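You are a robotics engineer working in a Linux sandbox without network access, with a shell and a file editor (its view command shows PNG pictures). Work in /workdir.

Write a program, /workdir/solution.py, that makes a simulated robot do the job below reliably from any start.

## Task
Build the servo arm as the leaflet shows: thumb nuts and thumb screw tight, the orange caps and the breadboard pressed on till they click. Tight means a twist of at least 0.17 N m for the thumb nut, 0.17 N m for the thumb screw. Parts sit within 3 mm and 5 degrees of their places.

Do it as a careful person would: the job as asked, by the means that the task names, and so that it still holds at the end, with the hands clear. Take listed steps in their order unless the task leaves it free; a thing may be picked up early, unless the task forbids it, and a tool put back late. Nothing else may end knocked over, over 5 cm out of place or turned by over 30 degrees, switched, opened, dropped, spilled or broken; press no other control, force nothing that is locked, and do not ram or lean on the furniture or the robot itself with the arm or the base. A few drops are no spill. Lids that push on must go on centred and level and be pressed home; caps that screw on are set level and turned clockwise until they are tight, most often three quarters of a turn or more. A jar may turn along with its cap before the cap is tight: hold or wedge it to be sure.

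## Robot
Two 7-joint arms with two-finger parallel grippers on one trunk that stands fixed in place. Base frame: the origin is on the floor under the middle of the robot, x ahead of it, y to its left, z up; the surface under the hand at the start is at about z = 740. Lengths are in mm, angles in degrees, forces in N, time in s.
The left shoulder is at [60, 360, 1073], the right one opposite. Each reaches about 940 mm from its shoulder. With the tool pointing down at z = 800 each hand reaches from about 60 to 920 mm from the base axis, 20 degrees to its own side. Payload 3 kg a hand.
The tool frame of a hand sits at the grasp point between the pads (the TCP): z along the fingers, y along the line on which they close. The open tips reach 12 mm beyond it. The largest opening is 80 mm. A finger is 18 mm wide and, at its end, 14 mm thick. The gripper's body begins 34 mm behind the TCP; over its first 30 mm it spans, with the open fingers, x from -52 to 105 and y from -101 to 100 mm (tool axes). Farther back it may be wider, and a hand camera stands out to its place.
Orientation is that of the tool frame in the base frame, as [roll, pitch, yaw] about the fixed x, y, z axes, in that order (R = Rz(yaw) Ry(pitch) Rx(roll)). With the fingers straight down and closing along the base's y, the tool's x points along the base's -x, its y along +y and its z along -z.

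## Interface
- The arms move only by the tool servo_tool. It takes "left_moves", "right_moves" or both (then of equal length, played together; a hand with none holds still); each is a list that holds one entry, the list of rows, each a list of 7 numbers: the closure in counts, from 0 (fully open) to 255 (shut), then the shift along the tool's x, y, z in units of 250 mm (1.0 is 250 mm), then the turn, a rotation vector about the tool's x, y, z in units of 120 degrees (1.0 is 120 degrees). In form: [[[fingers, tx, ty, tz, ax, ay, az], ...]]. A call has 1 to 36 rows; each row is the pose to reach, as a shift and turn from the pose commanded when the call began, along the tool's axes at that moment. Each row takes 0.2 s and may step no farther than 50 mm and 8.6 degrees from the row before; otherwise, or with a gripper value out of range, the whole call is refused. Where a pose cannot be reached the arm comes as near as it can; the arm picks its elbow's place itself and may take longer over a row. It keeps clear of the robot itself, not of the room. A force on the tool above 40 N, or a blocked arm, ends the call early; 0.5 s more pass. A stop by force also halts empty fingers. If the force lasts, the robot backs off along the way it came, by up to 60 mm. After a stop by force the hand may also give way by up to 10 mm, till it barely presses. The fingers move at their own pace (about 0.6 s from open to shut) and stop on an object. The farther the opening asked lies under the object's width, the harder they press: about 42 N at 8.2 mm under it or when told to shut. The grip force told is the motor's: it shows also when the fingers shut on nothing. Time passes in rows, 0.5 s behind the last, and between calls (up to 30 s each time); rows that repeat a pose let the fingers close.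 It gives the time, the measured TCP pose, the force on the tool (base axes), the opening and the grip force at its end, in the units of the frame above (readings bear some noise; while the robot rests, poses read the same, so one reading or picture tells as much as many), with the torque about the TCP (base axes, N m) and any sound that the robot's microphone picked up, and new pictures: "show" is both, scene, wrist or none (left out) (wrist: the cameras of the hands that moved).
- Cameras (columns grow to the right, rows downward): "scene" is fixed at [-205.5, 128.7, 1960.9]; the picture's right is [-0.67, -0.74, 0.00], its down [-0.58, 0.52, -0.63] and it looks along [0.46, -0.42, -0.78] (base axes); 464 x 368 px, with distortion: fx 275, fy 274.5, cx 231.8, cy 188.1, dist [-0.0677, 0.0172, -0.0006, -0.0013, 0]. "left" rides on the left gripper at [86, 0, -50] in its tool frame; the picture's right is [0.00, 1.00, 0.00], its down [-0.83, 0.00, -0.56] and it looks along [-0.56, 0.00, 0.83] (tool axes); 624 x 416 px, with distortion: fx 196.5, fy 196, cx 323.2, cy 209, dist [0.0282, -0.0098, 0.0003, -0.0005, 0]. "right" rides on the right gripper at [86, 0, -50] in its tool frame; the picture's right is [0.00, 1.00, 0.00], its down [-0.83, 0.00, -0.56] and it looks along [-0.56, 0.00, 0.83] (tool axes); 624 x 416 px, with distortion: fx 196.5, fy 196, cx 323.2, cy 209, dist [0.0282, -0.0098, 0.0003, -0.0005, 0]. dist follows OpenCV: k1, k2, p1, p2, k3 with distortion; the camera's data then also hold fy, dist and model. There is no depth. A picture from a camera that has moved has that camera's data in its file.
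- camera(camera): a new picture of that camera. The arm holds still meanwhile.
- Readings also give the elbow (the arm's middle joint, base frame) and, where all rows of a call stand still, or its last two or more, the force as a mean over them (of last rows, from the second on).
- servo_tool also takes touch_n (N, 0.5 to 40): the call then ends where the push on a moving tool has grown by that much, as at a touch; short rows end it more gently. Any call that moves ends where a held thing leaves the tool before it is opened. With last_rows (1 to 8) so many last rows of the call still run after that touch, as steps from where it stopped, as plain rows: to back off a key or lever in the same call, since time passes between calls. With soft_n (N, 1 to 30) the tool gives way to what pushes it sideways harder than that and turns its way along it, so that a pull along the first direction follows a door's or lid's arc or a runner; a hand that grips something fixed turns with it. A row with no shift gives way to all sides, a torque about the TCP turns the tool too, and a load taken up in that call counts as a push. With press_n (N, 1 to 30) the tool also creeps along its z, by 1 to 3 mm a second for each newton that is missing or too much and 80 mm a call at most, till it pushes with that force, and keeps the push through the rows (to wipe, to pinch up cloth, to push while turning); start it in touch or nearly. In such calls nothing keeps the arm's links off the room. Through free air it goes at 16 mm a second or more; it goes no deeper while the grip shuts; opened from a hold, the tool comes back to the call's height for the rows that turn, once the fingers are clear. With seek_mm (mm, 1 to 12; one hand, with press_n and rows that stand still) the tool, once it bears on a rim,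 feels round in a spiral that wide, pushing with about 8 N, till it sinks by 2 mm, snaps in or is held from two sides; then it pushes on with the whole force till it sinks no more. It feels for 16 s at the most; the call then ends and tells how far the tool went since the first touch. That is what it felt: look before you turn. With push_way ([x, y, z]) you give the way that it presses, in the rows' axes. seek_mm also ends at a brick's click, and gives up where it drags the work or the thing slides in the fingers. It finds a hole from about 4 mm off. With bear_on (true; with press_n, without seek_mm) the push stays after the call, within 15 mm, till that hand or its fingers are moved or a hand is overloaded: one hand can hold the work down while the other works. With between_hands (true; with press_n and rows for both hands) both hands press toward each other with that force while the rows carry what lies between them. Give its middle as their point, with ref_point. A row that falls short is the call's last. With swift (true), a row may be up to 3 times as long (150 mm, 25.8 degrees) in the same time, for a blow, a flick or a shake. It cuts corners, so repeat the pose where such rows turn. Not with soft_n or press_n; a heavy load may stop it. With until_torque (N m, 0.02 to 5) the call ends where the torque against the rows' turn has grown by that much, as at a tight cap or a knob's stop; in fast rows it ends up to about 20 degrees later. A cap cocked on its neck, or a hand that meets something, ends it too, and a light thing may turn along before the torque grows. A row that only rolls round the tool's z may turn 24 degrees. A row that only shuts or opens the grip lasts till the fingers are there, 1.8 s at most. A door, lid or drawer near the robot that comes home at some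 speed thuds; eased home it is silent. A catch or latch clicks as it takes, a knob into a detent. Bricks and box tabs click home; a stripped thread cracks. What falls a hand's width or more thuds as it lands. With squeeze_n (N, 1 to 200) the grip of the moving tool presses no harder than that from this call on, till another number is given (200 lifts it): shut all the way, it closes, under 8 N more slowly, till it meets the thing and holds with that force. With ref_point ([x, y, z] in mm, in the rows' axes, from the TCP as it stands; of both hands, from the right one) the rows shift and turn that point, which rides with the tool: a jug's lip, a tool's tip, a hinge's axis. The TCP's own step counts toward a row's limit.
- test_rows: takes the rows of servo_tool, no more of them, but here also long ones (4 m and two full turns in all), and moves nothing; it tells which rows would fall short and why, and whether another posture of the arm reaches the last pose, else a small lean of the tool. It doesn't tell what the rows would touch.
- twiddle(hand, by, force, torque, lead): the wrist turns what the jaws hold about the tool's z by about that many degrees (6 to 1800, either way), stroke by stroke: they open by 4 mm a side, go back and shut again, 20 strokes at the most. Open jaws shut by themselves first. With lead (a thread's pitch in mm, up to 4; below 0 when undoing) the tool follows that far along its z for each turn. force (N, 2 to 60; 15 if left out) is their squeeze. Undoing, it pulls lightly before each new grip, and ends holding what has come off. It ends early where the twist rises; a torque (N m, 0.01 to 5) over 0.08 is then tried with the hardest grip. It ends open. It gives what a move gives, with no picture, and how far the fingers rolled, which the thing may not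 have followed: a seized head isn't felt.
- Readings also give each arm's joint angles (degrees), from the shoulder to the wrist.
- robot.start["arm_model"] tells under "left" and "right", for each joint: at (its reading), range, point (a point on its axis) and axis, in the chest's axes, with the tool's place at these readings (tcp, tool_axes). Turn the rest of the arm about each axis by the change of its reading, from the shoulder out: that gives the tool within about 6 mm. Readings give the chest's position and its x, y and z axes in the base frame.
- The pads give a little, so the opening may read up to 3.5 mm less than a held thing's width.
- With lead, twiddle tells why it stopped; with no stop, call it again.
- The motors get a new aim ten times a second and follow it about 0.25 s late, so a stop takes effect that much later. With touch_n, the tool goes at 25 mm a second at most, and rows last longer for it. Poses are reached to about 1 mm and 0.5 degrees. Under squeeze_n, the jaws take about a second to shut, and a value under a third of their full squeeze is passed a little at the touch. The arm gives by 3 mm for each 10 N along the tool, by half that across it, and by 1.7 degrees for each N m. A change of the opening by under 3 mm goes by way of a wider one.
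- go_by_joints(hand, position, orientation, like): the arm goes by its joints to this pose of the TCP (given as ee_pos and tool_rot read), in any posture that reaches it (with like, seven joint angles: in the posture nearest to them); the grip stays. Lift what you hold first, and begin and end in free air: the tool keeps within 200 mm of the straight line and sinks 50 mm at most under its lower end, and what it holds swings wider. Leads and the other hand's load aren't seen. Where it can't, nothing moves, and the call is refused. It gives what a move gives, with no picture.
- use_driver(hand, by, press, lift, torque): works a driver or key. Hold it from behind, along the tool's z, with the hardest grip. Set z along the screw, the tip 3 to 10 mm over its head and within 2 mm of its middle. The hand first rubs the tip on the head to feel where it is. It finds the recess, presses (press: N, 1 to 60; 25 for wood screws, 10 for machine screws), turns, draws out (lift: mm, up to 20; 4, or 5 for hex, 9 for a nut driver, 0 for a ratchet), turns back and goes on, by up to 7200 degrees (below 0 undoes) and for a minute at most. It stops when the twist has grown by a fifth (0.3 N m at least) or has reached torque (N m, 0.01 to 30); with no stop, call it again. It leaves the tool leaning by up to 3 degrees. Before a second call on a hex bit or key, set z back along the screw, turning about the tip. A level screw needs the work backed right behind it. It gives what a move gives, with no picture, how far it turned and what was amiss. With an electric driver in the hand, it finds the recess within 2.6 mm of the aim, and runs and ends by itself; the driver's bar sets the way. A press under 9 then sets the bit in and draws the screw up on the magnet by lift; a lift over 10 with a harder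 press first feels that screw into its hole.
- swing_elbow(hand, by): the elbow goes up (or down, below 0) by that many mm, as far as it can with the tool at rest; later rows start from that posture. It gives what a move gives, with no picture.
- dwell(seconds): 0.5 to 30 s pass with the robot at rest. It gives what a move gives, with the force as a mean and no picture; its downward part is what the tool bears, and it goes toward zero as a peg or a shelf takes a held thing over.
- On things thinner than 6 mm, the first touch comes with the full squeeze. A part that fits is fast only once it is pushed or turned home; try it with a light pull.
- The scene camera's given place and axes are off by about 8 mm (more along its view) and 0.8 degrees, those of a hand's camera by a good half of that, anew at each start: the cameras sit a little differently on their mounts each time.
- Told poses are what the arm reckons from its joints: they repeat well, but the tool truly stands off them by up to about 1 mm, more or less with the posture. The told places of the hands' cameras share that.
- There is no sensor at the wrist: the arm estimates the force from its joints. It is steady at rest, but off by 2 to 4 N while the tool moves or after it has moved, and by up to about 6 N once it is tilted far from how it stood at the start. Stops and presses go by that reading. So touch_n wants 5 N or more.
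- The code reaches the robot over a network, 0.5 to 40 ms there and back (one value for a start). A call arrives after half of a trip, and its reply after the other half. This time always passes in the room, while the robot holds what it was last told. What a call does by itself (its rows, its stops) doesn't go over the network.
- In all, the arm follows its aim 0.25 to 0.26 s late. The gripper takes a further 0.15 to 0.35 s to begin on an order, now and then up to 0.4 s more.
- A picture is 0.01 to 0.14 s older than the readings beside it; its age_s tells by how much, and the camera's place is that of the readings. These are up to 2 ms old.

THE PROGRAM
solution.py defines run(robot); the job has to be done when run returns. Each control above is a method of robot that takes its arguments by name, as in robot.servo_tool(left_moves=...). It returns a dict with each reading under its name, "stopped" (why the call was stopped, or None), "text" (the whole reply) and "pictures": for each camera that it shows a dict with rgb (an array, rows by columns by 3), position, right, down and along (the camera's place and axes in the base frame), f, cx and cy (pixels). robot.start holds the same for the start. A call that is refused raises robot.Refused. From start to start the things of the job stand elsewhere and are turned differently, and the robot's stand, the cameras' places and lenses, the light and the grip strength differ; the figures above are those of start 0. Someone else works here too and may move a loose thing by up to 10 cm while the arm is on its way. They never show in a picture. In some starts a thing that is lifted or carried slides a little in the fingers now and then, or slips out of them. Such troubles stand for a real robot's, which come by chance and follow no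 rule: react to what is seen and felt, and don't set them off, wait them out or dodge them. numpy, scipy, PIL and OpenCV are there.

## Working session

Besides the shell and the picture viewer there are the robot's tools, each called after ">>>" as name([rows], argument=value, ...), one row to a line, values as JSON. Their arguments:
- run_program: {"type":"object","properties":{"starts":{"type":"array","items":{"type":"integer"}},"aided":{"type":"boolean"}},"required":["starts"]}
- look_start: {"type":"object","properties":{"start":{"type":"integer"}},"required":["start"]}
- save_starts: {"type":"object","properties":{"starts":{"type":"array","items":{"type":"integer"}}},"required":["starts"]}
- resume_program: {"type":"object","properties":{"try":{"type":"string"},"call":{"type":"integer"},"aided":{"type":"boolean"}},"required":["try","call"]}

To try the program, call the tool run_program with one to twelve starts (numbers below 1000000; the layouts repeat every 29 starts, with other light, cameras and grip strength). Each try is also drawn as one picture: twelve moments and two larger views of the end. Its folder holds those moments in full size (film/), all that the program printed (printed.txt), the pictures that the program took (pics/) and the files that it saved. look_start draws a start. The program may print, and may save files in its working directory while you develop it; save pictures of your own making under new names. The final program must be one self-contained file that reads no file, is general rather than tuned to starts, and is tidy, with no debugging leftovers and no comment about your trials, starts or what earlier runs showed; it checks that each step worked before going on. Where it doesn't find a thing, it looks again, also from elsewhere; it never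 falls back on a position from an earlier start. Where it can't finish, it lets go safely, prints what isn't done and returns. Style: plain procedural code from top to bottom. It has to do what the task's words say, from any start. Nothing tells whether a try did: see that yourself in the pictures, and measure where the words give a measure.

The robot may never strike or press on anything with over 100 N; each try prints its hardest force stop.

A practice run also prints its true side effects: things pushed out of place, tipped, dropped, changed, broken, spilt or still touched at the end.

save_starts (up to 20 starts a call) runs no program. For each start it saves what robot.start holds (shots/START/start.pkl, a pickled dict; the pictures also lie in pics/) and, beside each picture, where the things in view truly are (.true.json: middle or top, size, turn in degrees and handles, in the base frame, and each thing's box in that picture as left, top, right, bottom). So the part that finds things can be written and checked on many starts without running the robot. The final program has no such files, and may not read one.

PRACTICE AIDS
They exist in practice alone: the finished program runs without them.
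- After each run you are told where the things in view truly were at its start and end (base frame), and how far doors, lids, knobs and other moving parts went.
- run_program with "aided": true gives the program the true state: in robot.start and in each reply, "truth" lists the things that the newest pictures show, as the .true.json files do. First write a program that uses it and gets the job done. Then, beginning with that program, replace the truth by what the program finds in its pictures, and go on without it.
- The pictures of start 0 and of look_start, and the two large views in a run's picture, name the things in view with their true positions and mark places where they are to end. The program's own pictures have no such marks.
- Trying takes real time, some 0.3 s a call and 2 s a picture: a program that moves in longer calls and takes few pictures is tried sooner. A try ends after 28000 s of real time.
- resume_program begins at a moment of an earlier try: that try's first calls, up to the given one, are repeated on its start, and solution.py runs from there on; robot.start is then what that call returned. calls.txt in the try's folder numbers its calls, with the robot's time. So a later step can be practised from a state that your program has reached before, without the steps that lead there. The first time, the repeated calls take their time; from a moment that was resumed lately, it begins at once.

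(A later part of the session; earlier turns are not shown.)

```bash
cd /workdir; cat dev/src/25_move.py dev/src/30_see.py
```

```text
# ------------------------------------------------------------------ the robot

HANDS = ('left', 'right')
SIDE = {'left': 1, 'right': -1}
FLIP = np.diag([-1.0, 1, -1, 1])
TIP = 12
HAND_CORNERS = np.vstack([grid((-9, 9), (-40, 40), [-TIP]), grid((-32, 32), (-103, 103), [34]),
                          grid((-107, 53), (-22, 22), [34])])

machine = None
reading = None                     # the robot's latest reply
closure = {'left': 0, 'right': 0}  # what each gripper was last told
mounts = {}                        # each camera's pose on its hand
parts = []                         # each with its kind, pose and state: loose, held or built
built = {}                         # the part of each kind that went on last
sounds = []                        # what the microphone has picked up
mat = {}                           # the mat's height, the outline of the kit on it, and the rests


def hand_pose(hand):
    roll, pitch, yaw = reading[hand + '_tool_rot']
    return pose(*reading[hand + '_ee_pos'], yaw, pitch, roll) @ FLIP


def shoulder_to_wrist(hand, place):
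    return place[:3, 3] + 207 * place[:3, 2] - (60, 360 * SIDE[hand], 1073)


def wrist_turn(hand, place):
    """How far the last joint stands from the middle of its range."""
    x, y, _ = shoulder_to_wrist(hand, place)
    return wrap(yaw_of(place) - np.degrees(np.arctan2(y, x)) + 45 * SIDE[hand])


def reach_to_spare(hand, place):
    wrist = shoulder_to_wrist(hand, place)
    along = wrist @ place[:3, 2]
    return 719 - np.hypot(along, np.sqrt(wrist @ wrist - along ** 2) - 88)


def servo(hand, places, **options):
    """Takes a hand through a list of poses, one row each."""
    global reading
    back = inv(hand_pose(hand) @ FLIP)
    rows = [[closure[hand], *(as_vector(back @ place @ FLIP) / np.repeat([250, 120], 3)).tolist()] for place in places]
    reading = machine.servo_tool(**{hand + '_moves': [rows]}, **options)
    sounds.extend(re.findall(r'\w+', ' '.join(re.findall(r'heard: (.*)', reading['text']))))
    load = held_by(hand)
    if load and closure[hand] == 255 and reading[hand + '_gripper_width'] < 0.5 * GRASPS[load['kind']][4]:
        forget(load)
        raise Dropped
    return not reading['stopped']


def move(hand, target, step=40, rest=0, **options):
    """Moves a hand straight to a pose, `step` mm a row, turning the way that its wrist can."""
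    start = hand_pose(hand)
    turn = wrap(yaw_of(target) - yaw_of(start))
    turn += 360 * round((wrist_turn(hand, target) - wrist_turn(hand, start) - turn) / 360)
    first, last = (as_vector(pose(yaw=-yaw_of(place)) @ place) for place in (start, target))
    lean = last[3:] - first[3:]
    shift = target[:3, 3] - start[:3, 3]
    count = int(max(norm(shift) / step, np.hypot(turn, norm(lean)) / 8)) + 1
    places = [pose(*start[:3, 3] + share * shift, yaw_of(start) + share * turn)
              @ nudge(np.r_[0, 0, 0, first[3:] + share * lean]) for share in np.arange(1, count + 1) / count]
    places += [target] * rest
    return all(servo(hand, places[k:k + 20], **options) for k in range(0, len(places), 20))


def settle(hand, target, within=0.35):
    """Moves to a pose and works off what the joints' friction leaves."""
    move(hand, target, step=10, rest=1)
    for _ in range(4):
        error = as_vector(inv(hand_pose(hand)) @ target)
        if norm(error[:2]) < within and abs(error[2]) < 0.8 and norm(error[3:]) < 0.6:
            break
        servo(hand, [hand_pose(hand) @ nudge(0.7 * error)])


def counts(width):
    return round(255 * (1 - width / 80))


def set_fingers(hand, width):
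    closure[hand] = counts(width)
    servo(hand, [hand_pose(hand)] * 3)


def held_by(hand):
    return next((part for part in parts if part['state'] == 'held' and part['hand'] == hand), None)


def all_but(part):
    return [other for other in parts if other is not part]


def forget(part):
    parts[:] = all_but(part)


def loose(kind):
    return [part for part in parts if part['kind'] == kind and part['state'] == 'loose']


def standing_points(things):
    return np.vstack([carry(part['pose'], TOPS[part['kind']]) for part in things if part['state'] != 'held']
                     + [mat['rests']])


def lowest(place, points=HAND_CORNERS):
    return carry(place, points)[:, 2].min()


def travel(hand, target):
    """Goes to a pose over the top of everything on the mat."""
    load, start, points = held_by(hand), hand_pose(hand), HAND_CORNERS
    if load:
        tops = TOPS[load['kind']]
        points = np.vstack([points, carry(load['grip'], np.vstack([tops, tops * (1, 1, 0)]))])
    hang = max(place[2, 3] - lowest(place, points) for place in (start, target))
    height = max(standing_points(parts)[:, 2].max() + hang + 14, start[2, 3] - 40, target[2, 3])
    if height > start[2, 3] + 2:
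        move(hand, raised(start, height - start[2, 3]), step=20)
    move(hand, raised(target, height - target[2, 3]), step=30 if load else 45)
    if height > target[2, 3] + 2:
        move(hand, target, step=20)


def park(hand):
    """Takes a hand up and to its own side, out of the other's way."""
    if SIDE[hand] * hand_pose(hand)[1, 3] < 400 or hand_pose(hand)[2, 3] < mat['height'] + 150:
        travel(hand, pose(560, 430 * SIDE[hand], mat['height'] + 190))


def take_over(hand):
    park(HANDS[hand == 'left'])


# ------------------------------------------------------------------ pictures

def prepare(picture, hand, place):
    """Readies a picture taken by `hand` from the hand pose `place`."""
    image = cv2.GaussianBlur(picture['rgb'].astype(np.float32), (0, 0), 0.6)
    lens = [float(value) for value in (picture['f'], picture['fy'], picture['cx'], picture['cy'], *picture['dist'])]
    return dict(image=image, field=edge_field(image), lens=lens, hand=hand, place=place,
                shape=hand_shape(reading[hand + '_gripper_width']))


def edge_field(image):
    """How the edges of an image run, whatever their contrast: twice their angle, as a complex number."""
    dx = cv2.Sobel(image, cv2.CV_32F, 1, 0) / 8
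    dy = cv2.Sobel(image, cv2.CV_32F, 0, 1) / 8
    xx, yy, xy = (np.einsum('ijk,ijk->ij', a, b) for a, b in ((dx, dx), (dy, dy), (dx, dy)))
    return (xx - yy + 2j * xy) / (xx + yy + 30)


def camera_of(picture):
    return picture['place'] @ mounts[picture['hand']]


def project(picture, points):
    fx, fy, cx, cy, k1, k2, p1, p2, k3 = picture['lens']
    seen = carry(inv(camera_of(picture)).astype(points.dtype), points)
    ray = (seen[..., 0] + 1j * seen[..., 1]) / np.maximum(seen[..., 2], 1)
    r2 = np.minimum(abs(ray) ** 2, 4.5)
    skew = p2 + 1j * p1
    ray = ray * (1 + k1 * r2 + k2 * r2 ** 2 + k3 * r2 ** 3) + 2 * skew * r2 + np.conj(skew) * ray ** 2 * (r2 < 4.5)
    return fx * ray.real + cx + 1j * (fy * ray.imag + cy)


def sample(image, pixels, how=cv2.INTER_LINEAR):
    if np.iscomplexobj(image):
        return sample(image.view(np.float32).reshape(*image.shape, 2), pixels, how) @ np.array([1, 1j], np.complex64)
    return cv2.remap(image, pixels.real.astype(np.float32), pixels.imag.astype(np.float32), how)


def hidden(solid, points, eye):
    """Which points a prism hides from the eye, all in the prism's frame."""
    start = points @ solid['faces'][:, :3].T + solid['faces'][:, 3] + 0.1
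    rate = (eye - points) @ solid['faces'][:, :3].T
    share = -start / np.where(abs(rate) < 1e-9, 1e-9, rate)
    return np.where(rate < 0, share, 0).max(1) < np.where(rate < 0, 1, share).min(1)


def in_sight(picture, points, others):
    """Which points lie in the picture, and behind neither the hand nor any of the other parts."""
    height, width = picture['field'].shape
    pixels = project(picture, points)
    clear = (abs(pixels.real - width / 2) < width / 2 - 6) & (abs(pixels.imag - height / 2) < height / 2 - 6)
    eye = camera_of(picture)[:3, 3]
    screens = [(picture['shape'], picture['place'])] + [(SHAPES[part['kind']], part['pose']) for part in others]
    for shape, place in screens:
        local, local_eye = carry(inv(place), points), carry(inv(place), eye)
        for solid in shape:
            low = np.r_[solid['outline'].min(0), solid['low']]
            high = np.r_[solid['outline'].max(0), solid['high']]
            near = clear & (np.maximum(local, local_eye) > low).all(1) & (np.minimum(local, local_eye) < high).all(1)
            if near.any():
                clear[near] = ~hidden(solid, local[near], local_eye)
    return clear


def edges_facing(kind, eye):
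    """The edges of a part by itself that an eye sees, in the part's frame."""
    edges = EDGES[kind]
    first, second = (((eye - edges[:, :3]) * edges[:, k:k + 3]).sum(1) > 0 for k in (6, 9))
    keep = np.where(edges[:, 5] == 1, first != second, first | second)
    for k, solid in enumerate(SHAPES[kind]):
        keep &= (edges[:, 12] == k) | ~hidden(solid, edges[:, :3], eye)
    return edges[keep]


def sighting(picture, kind, place, movers=(), others=(), within=260):
    """The edges that a picture should show of a part. `movers` are the (key, frame) pairs that may shift it."""
    eye = camera_of(picture)[:3, 3]
    edges = edges_facing(kind, carry(inv(place), eye))
    points, ways = carry(place, edges[:, :3]), edges[:, 3:6] @ place[:3, :3].T
    keep = (norm(points - eye, axis=1) < within) & in_sight(picture, points, others)
    return dict(picture=picture, points=points[keep], ways=ways[keep], movers=list(movers))


def motion(movers, shifts):
    """The motion, in the room's frame, that shifts give to a sighting with these movers."""
    total = np.eye(4)
    for key, frame in movers:
        if key in shifts:
            total = total @ frame @ nudge(shifts[key]) @ inv(frame)
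    return total


def outline_in_picture(seen, shifts):
    """A sighting's points, their pixels, the edges' normals there, and pixels per mm along the edges."""
    points = carry(motion(seen['movers'], shifts), seen['points'])
    pixels = project(seen['picture'], points)
    along = (project(seen['picture'], points + 0.01 * seen['ways']) - pixels) / 0.01
    return points, pixels, 1j * along / abs(along), abs(along)


def nearest_edges(picture, pixels, normals, window):
    """How far along each normal the picture's edge lies, and how strong it is."""
    steps = span(window + 1, 0.5)
    profile = sum(sample(picture['image'], pixels[:, None] + normals[:, None] * (steps + side), cv2.INTER_CUBIC)
                  for side in (-0.7j, 0.7j)) / 2
    slope = norm(profile[:, 2:] - profile[:, :-2], axis=2)
    before, here, after = slope[:, :-2], slope[:, 1:-1], slope[:, 2:]
    merit = (here >= after) * (here > before) * np.sqrt(here) * np.exp(-1.4 * (steps[2:-2] / window) ** 2)
    best = np.arange(len(pixels)), merit.argmax(1)
    bend = np.minimum(before[best] - 2 * here[best] + after[best], -1e-6)
    offsets = steps[2:-2][best[1]] + np.clip(0.25 * (before[best] - after[best]) / bend, -0.5, 0.5)
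    return offsets, here[best] * (merit[best] > 0)


def fit(sightings, slack, shifts=(), windows=(3.5, 3, 2.5, 2, 1.5, 1.5)):
    """The shifts that lay the sightings on their pictures' edges; `slack` is how far each is likely to go."""
    keys = list(slack)
    spread = np.maximum(np.concatenate([slack[key] for key in keys]), 1e-3)
    start = np.concatenate([dict(shifts).get(key, np.zeros(6)) for key in keys])
    now = start.copy()
    for window in windows:
        shifts = dict(zip(keys, now.reshape(-1, 6)))
        matrix, vector = np.diag(spread ** -2.0), (start - now) / spread ** 2
        for seen in sightings:
            if len(seen['points']) < 5:
                continue
            points, pixels, normals, scale = outline_in_picture(seen, shifts)
            offsets, strength = nearest_edges(seen['picture'], pixels, normals, window)
            weights = np.clip((strength - 3) / 15, 0, 1) * np.minimum(scale / 1.5, 1) / (2 + 32 * (offsets / window) ** 2)
            pull = np.stack([((project(seen['picture'], points + 0.01 * axis) - pixels) / normals).real / 0.01
                             for axis in np.eye(3)], 1)
            rates = np.zeros((len(points), len(now)))
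            for key, frame in seen['movers']:
                k = 6 * keys.index(key)
                rates[:, k:k + 3] = pull @ frame[:3, :3]
                rates[:, k + 3:k + 6] = np.radians(np.cross(points - frame[:3, 3], pull)) @ frame[:3, :3]
            matrix += rates.T @ (rates * weights[:, None])
            vector += rates.T @ (offsets * weights)
        now = now + np.linalg.solve(matrix, vector)
    return dict(zip(keys, now.reshape(-1, 6)))


def sweep(sightings, key, trials, shifts=()):
    """Of many trial shifts of one mover, the one with which the sightings suit their pictures best."""
    turns = Rotation.from_rotvec(trials[:, 3:], degrees=True).as_matrix()
    merit, count = np.zeros(len(trials)), 1
    for seen in sightings:
        if len(seen['points']) < 5:
            continue
        frame = dict(seen['movers'])[key]
        every = 1 + len(seen['points']) // 150
        points, _, normals, _ = (values[::every] for values in outline_in_picture(seen, shifts))
        moved = carry(frame, carry(inv(frame), points) @ turns.transpose(0, 2, 1) + trials[:, None, :3])
        merit += every * (sample(seen['picture']['field'], project(seen['picture'], moved)) @ normals ** -2).real
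        count += len(seen['points'])
    return trials[np.argmax(merit / count - 0.002 * norm(trials, axis=1))]


def support(sightings, shifts):
    """The share of the sightings' edges that the pictures bear out."""
    hits = [np.zeros(5)]
    for seen in sightings:
        if len(seen['points']) >= 5:
            _, pixels, normals, _ = outline_in_picture(seen, shifts)
            offsets, strength = nearest_edges(seen['picture'], pixels, normals, 1.5)
            agree = (sample(seen['picture']['field'], pixels[:, None])[:, 0] / normals ** 2).real
            hits.append((abs(offsets) < 0.8) & (strength > 4) & (agree > 0.1))
    return np.concatenate(hits).mean()
```

```bash
cd /workdir; cat dev/src/40_find.py dev/src/50_look.py
```

```text
# ------------------------------------------------------------------ finding parts

def told_camera(picture):
    return np.vstack([np.array([picture[key] for key in ('right', 'down', 'along', 'position')]).T, (0, 0, 0, 1)])


def take_picture(hand):
    servo(hand, [hand_pose(hand)], show='wrist')
    return prepare(reading['pictures'][hand], hand, hand_pose(hand))


def level_field(pictures, area, z):
    """The edges that lie at height z, as a map of the area merged from the pictures."""
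    xs, ys = np.meshgrid(*area)
    points = np.dstack([xs, ys, np.full(xs.shape, z)]).astype(np.float32)
    coarse = cv2.resize(points, None, fx=0.2, fy=0.2)
    total, weights = 0, 0.1
    for picture in pictures:
        away = camera_of(picture)[:3, 3] - coarse
        weight = (away[..., 2] * 200 / norm(away, axis=2) ** 2) ** 3
        weight *= in_sight(picture, coarse.reshape(-1, 3), ()).reshape(weight.shape)
        weight = cv2.resize(weight.astype(np.float32), xs.shape[::-1])
        total = total + weight * edge_field(sample(picture['image'], project(picture, points)))
        weights = weights + weight
    field = total / weights
    return cv2.GaussianBlur(np.dstack([field.real, field.imag]), (0, 0), 0.7)


def likely_places(kind, lie, pictures, area, fields):
    """Where the upper outlines of a part that lies like this suit the pictures best, as (merit, pose) pairs."""
    edges = edges_facing(kind, carry(inv(lie), np.array([0, 0, 1e5])))
    edges = edges[np.minimum(*((edges[:, 3:6] * np.roll(edges[:, 3:6], k, 0)).sum(1) for k in (-1, 1))) > 0.6]
    points, ways = carry(lie, edges[:, :3]), edges[:, 3:6] @ lie[:2, :3].T @ (1, 1j)
    points, ways = points[abs(ways) > 0.6], ways[abs(ways) > 0.6]
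    levels = 2 * np.round(points[:, 2] / 2)
    pitch = area[0][1] - area[0][0]
    spots, twists = points[:, :2] @ (1, 1j) / pitch, -(ways / abs(ways)) ** 2
    half = int(abs(spots).max()) + 2
    free = np.ones((len(area[1]), len(area[0])), np.float32)
    for part in parts:
        tops = carry(part['pose'], TOPS[part['kind']])
        if part['state'] != 'held' and np.median(tops[:, 2]) > np.median(levels) - 3:
            cv2.fillConvexPoly(free, cv2.convexHull(((tops[:, :2] - (area[0][0], area[1][0])) / pitch).astype(np.int32)), 0)
    free = cv2.erode(free, np.ones((3, 3)))[..., None]
    period = (SYMMETRY.get(kind, 360) or 1) if upright(lie) else 360
    found = []
    for yaw in np.arange(0, period, 120 / half):
        turn, merit = np.exp(1j * np.radians(yaw)), 0
        for level in np.unique(levels):
            here = levels == level
            if here.mean() < 0.08:
                continue
            if level not in fields:
                fields[level] = level_field(pictures, area, level)
            stencil = np.zeros((2 * half + 1, 2 * half + 1), np.complex64)
            cells = np.round(spots[here] * turn + half * (1 + 1j))
            np.add.at(stencil, (cells.imag.astype(int), cells.real.astype(int)), twists[here] * turn ** 2)
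            padded = cv2.copyMakeBorder(fields[level] * free, half, half, half, half, cv2.BORDER_CONSTANT)
            merit = merit + cv2.matchTemplate(padded, np.dstack([stencil.real, stencil.imag]), cv2.TM_CCORR)
        peaks = (merit == cv2.dilate(merit, np.ones((9, 9)))) & (merit > 0.5 * merit.max())
        found += [(merit[i, j] / len(spots), area[0][j], area[1][i], yaw) for i, j in zip(*np.nonzero(peaks))]
    kept = []
    for merit, x, y, yaw in sorted(found, reverse=True):
        if all(np.hypot(x - a, y - b) > 8 or abs(wrap(yaw - c, min(period, 180))) > 30 for _, a, b, c in kept):
            kept.append((merit, x, y, yaw))
        if len(kept) == (3 if half > 30 else 10):
            break
    return [(merit, pose(x, y, 0, yaw + flip) @ lie) for merit, x, y, yaw in kept
            for flip in ((0, 180) if period == 360 and upright(lie) else (0,))]


def check_place(kind, place, pictures, others, fallen=False):
    """Fits a part near a pose in the pictures that show it best: how well they bear it out, and its pose."""
    middle = pose(*carry(place, EDGES[kind][:, :3].mean(0)))
    distances = [norm(camera_of(picture)[:3, 3] - middle[:3, 3]) for picture in pictures]
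    views = [(sighting(pictures[k], kind, place, [('part', middle)], others, 400), distances[k])
             for k in np.argsort(distances)[:6]]
    views = [seen for seen, _ in sorted(views, key=lambda view: -len(view[0]['points']) / view[1] ** 2)[:4]]
    turn = 5 if SYMMETRY.get(kind, 360) or not upright(place) else 0
    rough = sweep(views, 'part', grid(span(4.5, 1.5), span(4.5, 1.5), span(3 * fallen, 1.5), [0], [0], span(2 * turn, 5)))
    shifts = fit(views, {'part': (3, 3, 0.3 + 3 * fallen, 8 * fallen, 8 * fallen, turn)}, {'part': rough}, (3, 2.5, 2, 1.5))
    return support(views, shifts), middle @ nudge(shifts['part'] * (1, 1, fallen, 1, 1, 1)) @ inv(middle) @ place


def find(kind, pictures, area, fields, least=0.48):
    """Adds a part of this kind that the pictures show standing on the mat and that is not known yet."""
    for lift in {PROPPED.get(kind, 0): None, 0: None}:
        places = likely_places(kind, pose(z=mat['height'] + lift), pictures, area, fields)
        merit, place = max((check_place(kind, place, pictures, parts) for _, place in places),
                           key=lambda result: result[0], default=(0, None))
        if merit > least:
            parts.append(dict(kind=kind, pose=place, state='loose'))
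            return True
    return False


def lies_of(kind):
    """How a part may have landed: upright on anything, aslant over an edge, or on its side."""
    top = standing_points(parts)[:, 2].max()
    yield from (pose(z=z) for z in np.arange(mat['height'], top, 4))
    slant = min(18, 900 / np.ptp(EDGES[kind][:, 0]))
    tilts = ([(pitch, 0) for pitch in (20, 40, 65, 90)] if SYMMETRY.get(kind, 360) < 180
             else [(slant, 0), (-slant, 0), (0, 18), (0, -18)])
    for (pitch, roll), floor in itertools.product(tilts, (0, 7)):
        lie = pose(pitch=pitch, roll=roll)
        bottom = min(carry(lie, np.insert(solid['outline'], 2, solid['low'], 1))[:, 2].min() for solid in SHAPES[kind])
        yield raised(lie, mat['height'] + floor - bottom)


def find_fallen(kind, pictures, area, fields):
    """Adds a part of this kind that is not known yet, however it lies."""
    found = [result for lie in lies_of(kind) for result in likely_places(kind, lie, pictures, area, fields)]
    for count in (120, 10):
        found.sort(key=lambda result: -result[0])
        found = [check_place(kind, place, pictures, parts, fallen=True) for _, place in found[:count]]
    merit, place = max(found, key=lambda result: result[0], default=(0, None))
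    if merit > 0.48:
        if upright(place, 4):
            middle = EDGES[kind][:, :3].mean(0)
            place = pose(*carry(place, middle), yaw_of(place)) @ pose(*-middle)
        parts.append(dict(kind=kind, pose=place, state='loose'))


def missing_kinds():
    wanted = ['base'] + [step['kind'] for step in STEPS]
    have = [part['kind'] for part in parts]
    return [kind for kind in SHAPES for _ in range(wanted.count(kind) - have.count(kind))]


def pad_sighting(pictures):
    """The open fingers' pads in the mean of one camera's pictures, which blurs all else."""
    image = np.mean([picture['image'] for picture in pictures], 0)
    starts, ends = np.vstack([PAD_EDGES, PAD_EDGES * (1, -1, 1)]).transpose(1, 0, 2)
    shares = np.linspace(0.15, 0.85, 30)[:, None, None]
    ways = (ends - starts) / norm(ends - starts, axis=1, keepdims=True)
    return dict(picture=dict(pictures[0], image=image, field=edge_field(image), place=np.eye(4)),
                points=(starts + shares * (ends - starts)).reshape(-1, 3), ways=np.tile(ways, (30, 1)),
                movers=[(pictures[0]['hand'], np.eye(4))])


def lift_all(by):
    mat['height'] += by
    for part in parts:
        if part['state'] != 'held':
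            part['pose'] = raised(part['pose'], by)


def calibrate(pictures, pads, windows):
    """Fits the cameras' mounts, the mat's height and the known parts to all the pictures at once."""
    slack = {'mat': (0, 0, 4, 0, 0, 0)}
    sightings = list(pads)
    for hand in HANDS:
        slack[hand], slack[hand, 'arm'] = (2, 2, 2, 0.6, 0.6, 0.6), (0.5, 0.5, 0.5, 0, 0, 0)
    for k, part in enumerate(parts):
        slack[k] = (2, 2, 0, 0, 0, 1)
        for n, picture in enumerate(pictures):
            hand, place = picture['hand'], picture['place']
            slack['picture', n] = (0.3, 0.3, 0.3, 0.03, 0.03, 0.03)
            movers = [(hand, place), (('picture', n), place), ((hand, 'arm'), np.eye(4)), ('mat', np.eye(4)),
                      (k, part['pose'])]
            sightings.append(sighting(picture, part['kind'], part['pose'], movers, all_but(part)))
    shifts = fit(sightings, slack, windows=windows)
    for hand in HANDS:
        mounts[hand] = inv(nudge(shifts[hand])) @ mounts[hand]
    for k, part in enumerate(parts):
        part['pose'] = part['pose'] @ nudge(shifts[k])
    lift_all(shifts['mat'][2])


def photograph_mat(rise=0, turn=0):
    """Pictures of the whole working area, taken by each hand over its half."""
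    pictures = []
    for hand in HANDS:
        take_over(hand)
        closure[hand] = 0
        for x, y, yaw in ((670, 250, 0), (790, 230, 0), (760, 110, -90), (660, 180, -90), (660, 40, 0), (740, -10, -30)):
            move(hand, pose(x, y * SIDE[hand], mat['height'] + 130 + rise, (yaw + turn) * SIDE[hand]))
            pictures.append(take_picture(hand))
    return pictures


def search_mat(kind):
    """Photographs the mat anew, checks the loose parts, and finds those that have gone from their places."""
    area = np.arange(520, 940, 1.5), np.arange(-420, 420, 1.5)
    pictures = []
    for rise, turn in ((0, 0), (25, 25), (-10, -25)):
        pictures += photograph_mat(rise, turn)
        for part in [part for part in parts if part['state'] == 'loose']:
            merit, part['pose'] = check_place(part['kind'], part['pose'], pictures, all_but(part))
            if merit < 0.45:
                forget(part)
        fields = {}
        for missing in missing_kinds():
            if not find(missing, pictures, area, fields, least=0.62):
                find_fallen(missing, pictures, area, fields)
        if loose(kind):
            return
    raise Trouble('cannot find the ' + kind)


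def survey():
    """Calibrates the hand cameras and finds the kit."""
    mat.update(height=747, rests=np.array([[700, 0, 810]]))
    for hand in HANDS:
        mounts[hand] = inv(hand_pose(hand)) @ told_camera(machine.start['pictures'][hand])
    pictures = photograph_mat()
    pads = [pad_sighting([picture for picture in pictures if picture['hand'] == hand]) for hand in HANDS]
    for hand, seen in zip(HANDS, pads):
        rough = sweep([seen], hand, grid(span(12, 1), span(12, 1), span(15, 1), [0], [0], [0]))
        mounts[hand] = inv(nudge(fit([seen], {hand: (3, 3, 3, 0, 0, 0)}, {hand: rough})[hand])) @ mounts[hand]
    fields = {}
    for kind in ('base', 'boom', 'clamp', 'mount', 'counterweight', 'counterweight'):
        find(kind, pictures, (np.arange(530, 940, 2), np.arange(-410, 410, 2)), fields, least=0.35)
    calibrate(pictures, pads, (7, 6, 5, 5, 4, 4))
    calibrate(pictures, pads, (4, 3, 3, 2.5, 2, 2))
    parts.clear()
    for rise, turn in ((25, 25), (-10, -25), (None, None)):
        fields = {}
        for kind in missing_kinds():
            find(kind, pictures, (np.arange(550, 920, 1.5), np.arange(-390, 390, 1.5)), fields)
        if not missing_kinds():
            break
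        if rise is None:
            raise Trouble('cannot find the ' + ', '.join(missing_kinds()))
        pictures += photograph_mat(rise, turn)
    calibrate(pictures, pads, (2.5, 2, 1.5, 1.5))
    built['base'] = next(part for part in parts if part['kind'] == 'base')
    built['base']['state'] = 'built'
    propped = [part for part in parts if part['pose'][2, 3] > mat['height'] + 1]
    mat['rests'] = np.vstack([rest_points(part) for part in propped] + [np.empty((0, 3))])
    mat['kit'] = cv2.convexHull(standing_points(parts)[:, :2].astype(np.float32))


def rest_points(part):
    """The top of the rests or the holder that a part came on."""
    outlines, top = {
        'mount': ([oblong(8, 48, -30), oblong(8, 48, 30)], 0), 'clamp': ([oblong(8, 48, -30), oblong(8, 48, 30)], 0),
        'boom': ([oblong(8, 56, -45), oblong(8, 56, 55)], 0), 'cover': ([oblong(36, 8, 0, -12), oblong(36, 8, 0, 12)], 0),
        'thumb screw': ([ring(8)], 16)}[part['kind']]
    return carry(part['pose'], top_points([prism(outline, top - 1, top) for outline in outlines]))


# ------------------------------------------------------------------ measuring from close by

def slack_of(part):
    """How far a part is likely to be from where it is thought to be."""
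    turn = 1 if SYMMETRY.get(part['kind'], 360) else 0
    if part['state'] == 'held':
        return np.array([0.3, 0.3, 0.3, 1, 1, 0.5 * turn])
    if part['state'] == 'built' and part['kind'] != 'base':
        return np.array([0.3, 0.3, 0.1, 0, 0, SWINGS.get(part['kind'], [0.5 * turn])[-1]])
    return np.array([0.7, 0.7, 0, 0, 0, turn] if upright(part['pose']) else [0.7, 0.7, 0.7, 1.5, 1.5, turn])


def wide_trials(part):
    """Shifts to try on a part that may have been moved, or have slid or swung."""
    kind = part['kind']
    if part['state'] == 'held':
        return grid([0], [0], span(6, 0.5) - 4, [0], span(20, 4) if SYMMETRY.get(kind, 360) else [0], [0])
    if part['state'] == 'built' and kind in SWINGS:
        return grid([0], [0], [0], [0], [0], SWINGS[kind][2] * span(6, 0.25))
    ways = [0] if 'host' in part else span(9, 1.5)
    turns = span(3, 0.5) if kind in ('base', 'boom') else span(9, 3) if SYMMETRY.get(kind, 360) else [0]
    return grid(ways, ways, [0], [0], [0], turns)


def movers_of(part, place):
    """A part moves by itself, and with what it is built on."""
    if part['state'] == 'held':
        return [(id(part), place)]
    if 'host' not in part:
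        return [('mat', np.eye(4)), (id(part), part['pose'])]
    return movers_of(part['host'], place) + [(id(part), part['pose'] @ pose(*SWINGS.get(part['kind'], (0, 0))[:2]))]


def line_of_sight(picture, part):
    """A frame with x along the camera's view of a part, and how poorly the part's size tells its distance."""
    points = EDGES[part['kind']][:, :3]
    middle = carry(part['pose'], points.mean(0))
    x, y, z = middle - camera_of(picture)[:3, 3]
    frame = pose(*middle, *np.degrees([np.arctan2(y, x), np.arctan2(-z, np.hypot(x, y))]))
    return frame, (0.15 * norm([x, y, z]) / norm(points[:, :2].std(0)), 0, 0, 0, 0, 0)


def best_shifts(views, slack, doubted):
    """Fits the views as they stand, and then tries whether the mat or the doubted movers have gone a wider way."""
    doubted = doubted | {'mat': grid(span(4, 0.5), span(4, 0.5), [0], [0], [0], [0])}
    start, shifts = {}, fit(views, slack)
    while True:
        options = []
        for key in doubted.keys() - start.keys():
            own = [seen for seen in views if key in dict(seen['movers'])]
            wide = slack | {key: np.maximum(slack[key], abs(doubted[key]).max(0) / 2)}
            guess = start | {key: sweep(own, key, doubted[key], start)}
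            other = fit(views, wide, guess)
            if support(own, other) > support(own, shifts) + (0.01 if key == 'mat' else 0.06):
                options.append((support(views, other), guess, wide, other))
        merit, *best = max(options, key=lambda option: option[0], default=[0])
        if merit <= support(views, shifts):
            return shifts
        start, slack, shifts = best


def look(hand, *subjects):
    """Takes a picture and measures anew the parts that it shows. The subjects may be some way off.

    Each part gets a 'seen' value: the share of its edges that the picture bears out, or None if it is out of sight.
    """
    picture = take_picture(hand)
    place = picture['place']
    if held_by(hand):
        held_by(hand)['pose'] = place @ held_by(hand)['grip']
    views, slack = [], {'mat': (1, 1, 0.5, 0, 0, 0)}
    for part in parts:
        frame, slack['size', id(part)] = line_of_sight(picture, part)
        slack[id(part)] = slack_of(part)
        views.append(sighting(picture, part['kind'], part['pose'], [(('size', id(part)), frame)] + movers_of(part, place),
                              all_but(part), 230))
    shifts = best_shifts(views, slack, {id(part): wide_trials(part) for part in subjects})
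    for part, seen in zip(parts, views):
        part['seen'] = support([seen], shifts) if len(seen['points']) > 25 else None
        if part['kind'] != 'base' and (part['seen'] or 0) < 0.4:
            shifts[id(part)] = np.zeros(6)
    for part, seen in zip(parts, views):
        part['pose'] = motion(seen['movers'][1:], shifts) @ part['pose']
        if part['state'] == 'held':
            part['grip'] = inv(place) @ part['pose']
    mat['height'] += shifts['mat'][2]
    return picture
```

```bash
cd /workdir; cat dev/src/60_plan.py dev/src/70_work.py dev/src/80_run.py
```

```text
# ------------------------------------------------------------------ choosing grasps

def clearance(place, opening, points):
    """The room between points and a hand that comes down to a pose with its fingers this far apart."""
    x, y, z = carry(inv(place), points).T
    thickness = np.clip(14 + 0.75 * (z - 3), 14, 27)
    finger = np.maximum.reduce([abs(x) - 9.5, opening / 2 - abs(y), abs(y) - opening / 2 - thickness,
                                2 + 2.5 * (-TIP - z)])
    body = np.maximum.reduce([abs(x) - 32, abs(y) - 103, 34 - z])
    camera = np.maximum.reduce([x - 56, -118 - x, abs(y) - 22, 37 - z])
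    return min(finger.min(), body.min(), camera.min())


def strain(hand, place, opening, points):
    """How awkward a pose is for a hand: nothing if it is easy, infinite if it is no good."""
    spare, turn = reach_to_spare(hand, place), abs(wrist_turn(hand, place))
    far_side = carry(place, np.array([(-118, 0, 40), (0, 110, 40), (0, -110, 40)]))[:, 0].max()
    if spare < 2 or turn > 156 or far_side > mat['kit'][..., 0].max() + 75 or lowest(place) < mat['height'] + 0.4:
        return np.inf
    room = min(clearance(raised(place, up), opening, points) for up in ([0] if upright(place, 12) else range(0, 90, 12)))
    if room < 1:
        return np.inf
    return max(0, 20 - spare) ** 2 / 40 + max(0, 7 - room) ** 2 / 3 + (turn / 110) ** 2


def opening_for(part):
    return GRASPS[part['kind']][4] + (5.5 if 'finger' in part['kind'] else 8)


def grasps(part, points, most_lean):
    """The ways to take hold of a part as it lies, the easiest first, each as (cost, hand, the hand's pose)."""
    x, y, tip, turn, width = GRASPS[part['kind']]
    place = part['pose']
    first = -yaw_of(place) if upright(place) else np.degrees(np.arctan2(place[2, 1], place[2, 0]))
    turns = first + np.arange(0, 360, 15) if turn is None else (turn, turn + 180)
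    shifts = (0, -8, 8, -16, 16) if part['kind'] in ('mount', 'clamp') else (0,)
    options = []
    for turn, shift, lean in itertools.product(turns, shifts, span(most_lean, 5)):
        line, spot = (place @ pose(x + shift, y, tip, turn))[:3, 1::2].T
        height = max(spot[2] - width / 2 * abs(line[2]), mat['height'] + 0.7) + 0.15 * min(abs(lean), 10)
        taking = pose(*spot[:2], height, np.degrees(np.arctan2(-line[0], line[1])), lean) @ pose(z=TIP)
        short = max(0, mat['height'] + 0.6 - lowest(taking))
        for hand in HANDS if abs(line[2]) < 0.34 and short < 4 else ():
            cost = strain(hand, raised(taking, short), opening_for(part), points)
            if cost < np.inf:
                options.append((cost + abs(lean) / 3 + abs(shift) / 8 + 40 * abs(line[2]), hand, raised(taking, short)))
    return sorted(options, key=lambda option: option[0])


def easiest(part, options, goal, points, slack=0):
    """The grasp that best takes a part to a goal, or at most `slack` above it, as (cost, hand, grip, goal), or None."""
    period = SYMMETRY.get(part['kind'], 360)
    spins = np.arange(0, 360, period) if period else np.arange(0, 360, 15) + yaw_of(part['pose']) - yaw_of(goal)
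    known, best = {}, (np.inf,)
    for (cost, hand, taking), spin in itertools.product(options, spins):
        if cost >= best[0]:
            break
        grip, end = inv(taking) @ part['pose'], goal @ pose(yaw=spin)
        lift = np.clip(mat['height'] + 0.5 - lowest(end @ inv(grip)), 0, slack)
        giving = raised(end @ inv(grip), lift)
        key = hand, (np.round(giving, 2) + 0).tobytes()
        if key not in known:
            known[key] = strain(hand, giving, opening_for(part), points) + lift / 3
        total = cost + known[key] + abs(wrist_turn(hand, giving) - wrist_turn(hand, taking)) / 150
        if total < best[0]:
            best = total, hand, grip, raised(end, lift)
    return best if best[0] < np.inf else None


def best_carry(part, goal, coming=()):
    """The easiest way for one hand to take an upright part straight to a goal, once the coming parts are on."""
    points = standing_points(all_but(part) + list(coming))
    options = grasps(part, points, 0 if part['kind'] in (*THREAD, *PRESSED) else 10) if upright(part['pose'], 4) else []
    return easiest(part, options, goal, points)


def best_stroke(hand, part, goal):
    """The longest clockwise turn that a hand can give a part at its goal: the hand's first yaw, and how far."""
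    points = standing_points(all_but(part))
    spot = carry(goal, np.array([0, 0, GRASPS[part['kind']][2] + TIP]))
    yaws = np.arange(360, -360, -5)
    free = [strain(hand, pose(*spot, yaw), opening_for(part) + 3, points) < np.inf for yaw in yaws] + [False]
    first, length = max(((yaw, 5 * (free.index(False, k) - k - 1)) for k, yaw in enumerate(yaws)), key=lambda run: run[1])
    return first - max(0, length - 240) / 2, min(length, 240)


def seat(step, host):
    """Where the leaflet wants a step's part. The boom goes along the base, whatever play its horn has."""
    place = host['pose']
    if step['kind'] == 'boom':
        place = pose(*place[:3, 3], yaw_of(built['base']['pose']))
    return place @ pose(*step['place'])


def outlook(steps):
    """The parts of these steps as they will stand, each on the one before."""
    hosts, coming = dict(built), []
    for step in steps:
        hosts[step['kind']] = dict(kind=step['kind'], pose=seat(step, hosts[step['host']]), state='built')
        coming.append(hosts[step['kind']])
    return coming


def free_spots(part, points):
    """Places on the mat with room round them for a part, the nearest first."""
    x, y, width, height = cv2.boundingRect(mat['kit'])
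    spots = [spot for spot in grid(np.arange(x, x + width, 15), np.arange(y, y + height, 15))
             if cv2.pointPolygonTest(mat['kit'], tuple(spot), True) > 12]
    nearby = KDTree(points[:, :2])
    for spot in sorted(spots, key=lambda spot: norm(spot - part['pose'][:2, 3])):
        place = pose(*spot, mat['height'], yaw_of(built['base']['pose']))
        if nearby.query(carry(place, TOPS[part['kind']])[:, :2])[0].min() > 22:
            yield place


def best_stopover(part, goal, coming=()):
    """The easiest way to a free spot from which a part gets to its goal even once the coming parts are on."""
    points = standing_points(all_but(part))
    options = grasps(part, points, 50)
    lying, best, count = part['pose'], None, 0
    for place in free_spots(part, standing_points(all_but(part) + list(coming))) if options else ():
        part['pose'] = place
        onward = best_carry(part, goal, coming)
        part['pose'] = lying
        first = onward and easiest(part, options, place, points, slack=0 if upright(lying) else 40)
        if first:
            count += 1
            if not best or first[0] + onward[0] < best[0]:
                best = first[0] + onward[0], *first[1:]
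            if best[0] < 8 or count > 30:
                break
    return best

# ------------------------------------------------------------------ taking and giving

def shut(hand):
    closure[hand] = 255
    servo(hand, [hand_pose(hand)] * 4)


def holds(hand, part):
    return -5 < reading[hand + '_gripper_width'] - GRASPS[part['kind']][4] < 2


def pick(part, hand, grip):
    """Looks at a part from just above it and takes hold of it."""
    take_over(hand)
    closure[hand] = 0
    travel(hand, raised(part['pose'] @ inv(grip), 50))
    look(hand, part)
    if (part['seen'] or 0) < 0.45:
        return False
    target = part['pose'] @ inv(grip)
    closure[hand] = counts(opening_for(part))
    move(hand, target @ pose(z=28), step=8, rest=2)
    if move(hand, target @ pose(z=3), step=5, touch_n=10):
        settle(hand, target, 0.4)
        shut(hand)
        if holds(hand, part):
            held = inv(hand_pose(hand)) @ part['pose']
            held[1, 3] = grip[1, 3]
            part.update(state='held', hand=hand, grip=held)
            return True
    set_fingers(hand, opening_for(part))
    move(hand, hand_pose(hand) @ pose(z=50), step=15)
    return False


def let_go(part, state):
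    """Opens the hand that holds a part and lifts it clear."""
    hand = part['hand']
    part.update(state=state, pose=hand_pose(hand) @ part['grip'])
    set_fingers(hand, opening_for(part))
    move(hand, hand_pose(hand) @ pose(z=40), step=8)


def set_down(part, goal):
    hand = part['hand']
    travel(hand, raised(goal @ inv(part['grip']), 22))
    look(hand, part)
    move(hand, raised(goal @ inv(part['grip']), -0.5), step=3, rest=1, touch_n=8)
    let_go(part, 'loose')
    part['pose'] = goal if goal is part.get('origin') else raised(goal, mat['height'] - goal[2, 3])
    look(hand, part)


def bring_base_near():
    """Slides the bare base toward the robot, as far as there is room, so that both hands reach its middle."""
    base = built['base']
    for _ in range(3):
        x, y, _ = carry(inv(base['pose']), standing_points(all_but(base))).T
        room = (-y - 52)[(abs(x) < 170) & (y < 0)].min(initial=99)
        by = min(base['pose'][0, 3] - 766, room - 3, 30)
        if by < 2.5:
            return
        goal = base['pose'] @ pose(np.clip(base['pose'][1, 3] + 20, -12, 12), -by)
        choice = best_carry(base, goal)
        if not choice:
            return
        _, hand, grip, _ = choice
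        if pick(base, hand, grip):
            settle(hand, goal @ inv(base['grip']), 0.5)
            let_go(base, 'built')
            base['pose'] = goal
            look(hand, base)


def make_room(first):
    """Sets aside the loose parts that the hands could hardly get at once the steps from `first` on are under way."""
    for last in range(first + 1, len(STEPS)):
        *coming, final = outlook(STEPS[first:last + 1])
        for part in loose(final['kind']):
            direct = best_carry(part, final['pose'], coming)
            choice = (not direct or direct[0] > 12) and best_stopover(part, final['pose'], coming)
            if choice and pick(part, *choice[1:3]):
                set_down(part, choice[3])


# ------------------------------------------------------------------ fitting

def twist(part, by, rate, **options):
    """Turns the hand on a nut or screw clockwise along its thread, once the fingers have shut or opened."""
    start = hand_pose(part['hand'])
    turns = np.linspace(0, by, int(np.ceil(abs(by) / rate)) + 1)
    servo(part['hand'], [start @ pose(z=-PITCH[part['kind']] * turn / 360, yaw=-turn) for turn in turns], **options)


def thread_catches(part, sweep):
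    """Gives a nut or screw its first turn and tries it with a light pull; if it gives, turns it back."""
    hand = part['hand']
    twist(part, sweep, 16)
    low = hand_pose(hand)[2, 3]
    move(hand, raised(hand_pose(hand), 5), step=2.6, rest=1)
    if hand_pose(hand)[2, 3] < low + 3.4:
        return True
    twist(part, -sweep, 16)
    return False


def twist_rises(part, by, rate, torque):
    """Turns a nut or screw with a fresh grip, and goes back open. Tells whether the twist grew by `torque`."""
    hand = part['hand']
    start = yaw_of(hand_pose(hand))
    closure[hand] = 255
    twist(part, by, rate, until_torque=torque)
    rose = 'torque' in (reading['stopped'] or '')
    closure[hand] = counts(opening_for(part))
    twist(part, wrap(yaw_of(hand_pose(hand)) - start + 130) - 130, 24)
    return rose


def tighten(part, place, sweep):
    """Runs a caught nut or screw down and on, till the fingers slip over it at their hardest grip."""
    kind, hand = part['kind'], part['hand']
    closure[hand] = counts(opening_for(part))
    twist(part, -sweep, 24)
    settle(hand, place)
    needed = 360 * THREAD[kind] / PITCH[kind] + 90
    for turned in np.arange(sweep, 2 * needed, sweep):
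        twist_rises(part, sweep, 24, 0.45)
        if turned > needed and twist_rises(part, 40, 4, 0.12):
            return
    let_go(part, 'built')
    raise Trouble('the ' + kind + ' does not get tight')


def clicked():
    return [sound for sound in sounds if sound in ('snap', 'click', 'pop')][-1:] in (['snap'], ['click'])


def height_over(part, goal):
    return (hand_pose(part['hand']) @ part['grip'] - goal)[2, 3]


def sink_to(part, goal, level, **options):
    hand = part['hand']
    move(hand, raised(hand_pose(hand), level - height_over(part, goal)), **options)


def gets_past(part, goal, edge, below):
    """Eases a part past an edge at some height. While it bears on that, it tries beside, and then feels round."""
    hand = part['hand']
    for x, y in PECKS:
        if x or y:
            beside = goal @ pose(x, y, edge + 2) @ inv(part['grip'])
            servo(hand, [raised(goal, edge - 2) @ inv(part['grip']), beside, beside])
        sink_to(part, goal, edge - 3, step=1.7, rest=1)
        if height_over(part, goal) < below:
            return True
    servo(hand, [hand_pose(hand)] * 2, press_n=8, seek_mm=3)
    return height_over(part, goal) < below


def slides_down(part, goal, edge):
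    """Lowers a part from its mouth at `edge` to its place, to its thread or to where it has to be pressed."""
    kind = part['kind']
    floor = THREAD.get(kind, 0)
    for _ in range(3):
        if not gets_past(part, goal, edge, max(edge - 1.7, floor + 1.5)):
            return False
        if kind in PRESSED:
            return True
        sink_to(part, goal, floor - (1.8 if floor else 0.6), step=5, rest=1, touch_n=8)
        edge = height_over(part, goal)
        if edge < floor + 1.5:
            return True
    return False


def snaps_on(part, goal):
    for push in (8, 13, 18, 24):
        sink_to(part, goal, -3 - push / 1.6, step=1.5, touch_n=push)
        if clicked():
            return True
    return False


def insert(part, step, spin):
    """Lines a held part up over its place and slides, presses or screws it on."""
    kind, hand, host, slide = part['kind'], part['hand'], built[step['host']], step['slide']
    if kind in THREAD:
        yaw, sweep = best_stroke(hand, part, seat(step, host))
        spin = yaw + yaw_of(part['grip']) - yaw_of(seat(step, host))

    def aim(height):
        return seat(step, host) @ pose(z=height, yaw=spin) @ inv(part['grip'])

    travel(hand, aim(slide + 30))
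    look(hand, built['base'], host, part)
    sounds.clear()
    for _ in range(3):
        move(hand, aim(slide + 8), step=8)
        look(hand, built['base'], host, part)
        settle(hand, aim(slide + 2))
        goal = aim(0) @ part['grip']
        if slides_down(part, goal, slide):
            if kind in THREAD and thread_catches(part, sweep):
                tighten(part, pose(*goal[:3, 3] + (0, 0, GRASPS[kind][2] + TIP + 0.5), yaw), sweep)
                return True
            if kind not in THREAD and (kind not in PRESSED or snaps_on(part, goal)):
                return True
        sink_to(part, goal, slide + 6, step=8)
    return False


def seen_in_place(part):
    """Looks whether a part that was let go is where it should be; in doubt, once more from another side."""
    hand = part['hand']
    for shift in (None, pose(-12, 0, 12, 20)):
        if shift is not None:
            move(hand, hand_pose(hand) @ shift)
        look(hand, built['base'], part['host'], part)
        if (part['seen'] or 0) > 0.25:
            return True
    return False


def try_step(step):
    """Brings a step one carry nearer to its end, and tells whether it is done."""
    kind, host = step['kind'], built[step['host']]
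    if not loose(kind):
        search_mat(kind)
    options = [(best_carry(part, seat(step, host)), part) for part in loose(kind)]
    direct, part = min(options, key=lambda option: option[0][0] if option[0] else np.inf)
    choice = direct or best_stopover(part, seat(step, host))
    if not choice:
        raise Trouble('cannot get at the ' + kind)
    _, hand, grip, goal = choice
    if not pick(part, hand, grip):
        search_mat(kind)
        return False
    origin = part['pose']
    if not direct or not insert(part, step, yaw_of(goal) - yaw_of(seat(step, host))):
        set_down(part, origin if direct else goal)
        return False
    let_go(part, 'built')
    part.update(host=host, pose=seat(step, host))
    if not seen_in_place(part):
        forget(part)
        return False
    built[kind] = part
    return True


def carry_out(step):
    for _ in range(8):
        try:
            if step['kind'] == 'boom':
                make_room(STEPS.index(step))
            if try_step(step):
                return
        except Dropped:
            search_mat(step['kind'])
    raise Trouble('cannot get the ' + step['kind'] + ' to its place')


def pinch(hand, place, width):
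    """Closes the fingers to a width at a pose, which centres what lies between them."""
    closure[hand] = counts(width + 30)
    move(hand, raised(place, 35), step=10, rest=1)
    if move(hand, raised(place, 2), step=5, touch_n=10):
        settle(hand, place, 0.25)
        for opening in (width + 10, width + 4, width, width + 12):
            set_fingers(hand, opening)
    move(hand, raised(hand_pose(hand), 35), step=10)


def true_up():
    """Pinches the boom into line with the base, and the claw shut, where they have swung."""
    base, boom, claw = built['base'], built['boom'], (built['right claw finger'], built['left claw finger'])
    _, hand, turn = min((strain(hand, boom['pose'] @ pose(10, 0, 10, turn), 60, standing_points(parts)), hand, turn)
                        for hand in HANDS for turn in (0, 180))
    take_over(hand)
    for _ in range(6):
        closure[hand] = 0
        travel(hand, boom['pose'] @ pose(90, 0, 75, turn))
        look(hand, base, boom, *claw)
        line = inv(base['pose']) @ boom['pose']
        if abs(carry(line, np.array([88, 0, 0]))[1]) > 1.6:
            pinch(hand, base['pose'] @ pose(line[0, 3] + 10, 0, line[2, 3] + TIP - 2, turn), 40)
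        elif max(abs(wrap(yaw_of(finger['pose']) - yaw_of(boom['pose']))) for finger in claw) > 2:
            pinch(hand, boom['pose'] @ pose(127, 0, 10 + TIP, turn), 17.5)
        else:
            return
    raise Trouble('cannot line up the boom and the claw')


def run(robot):
    global machine, reading
    machine, reading = robot, robot.start
    pending = list(STEPS)
    try:
        survey()
        bring_base_near()
        while pending:
            carry_out(pending[0])
            pending.pop(0)
        true_up()
        print('The servo arm is built.')
    except (Trouble, robot.Refused) as trouble:
        print('Stopped:', trouble)
        print('Not fitted:', ', '.join(step['kind'] for step in pending) or 'nothing')
    for hand in HANDS:
        park(hand)
```

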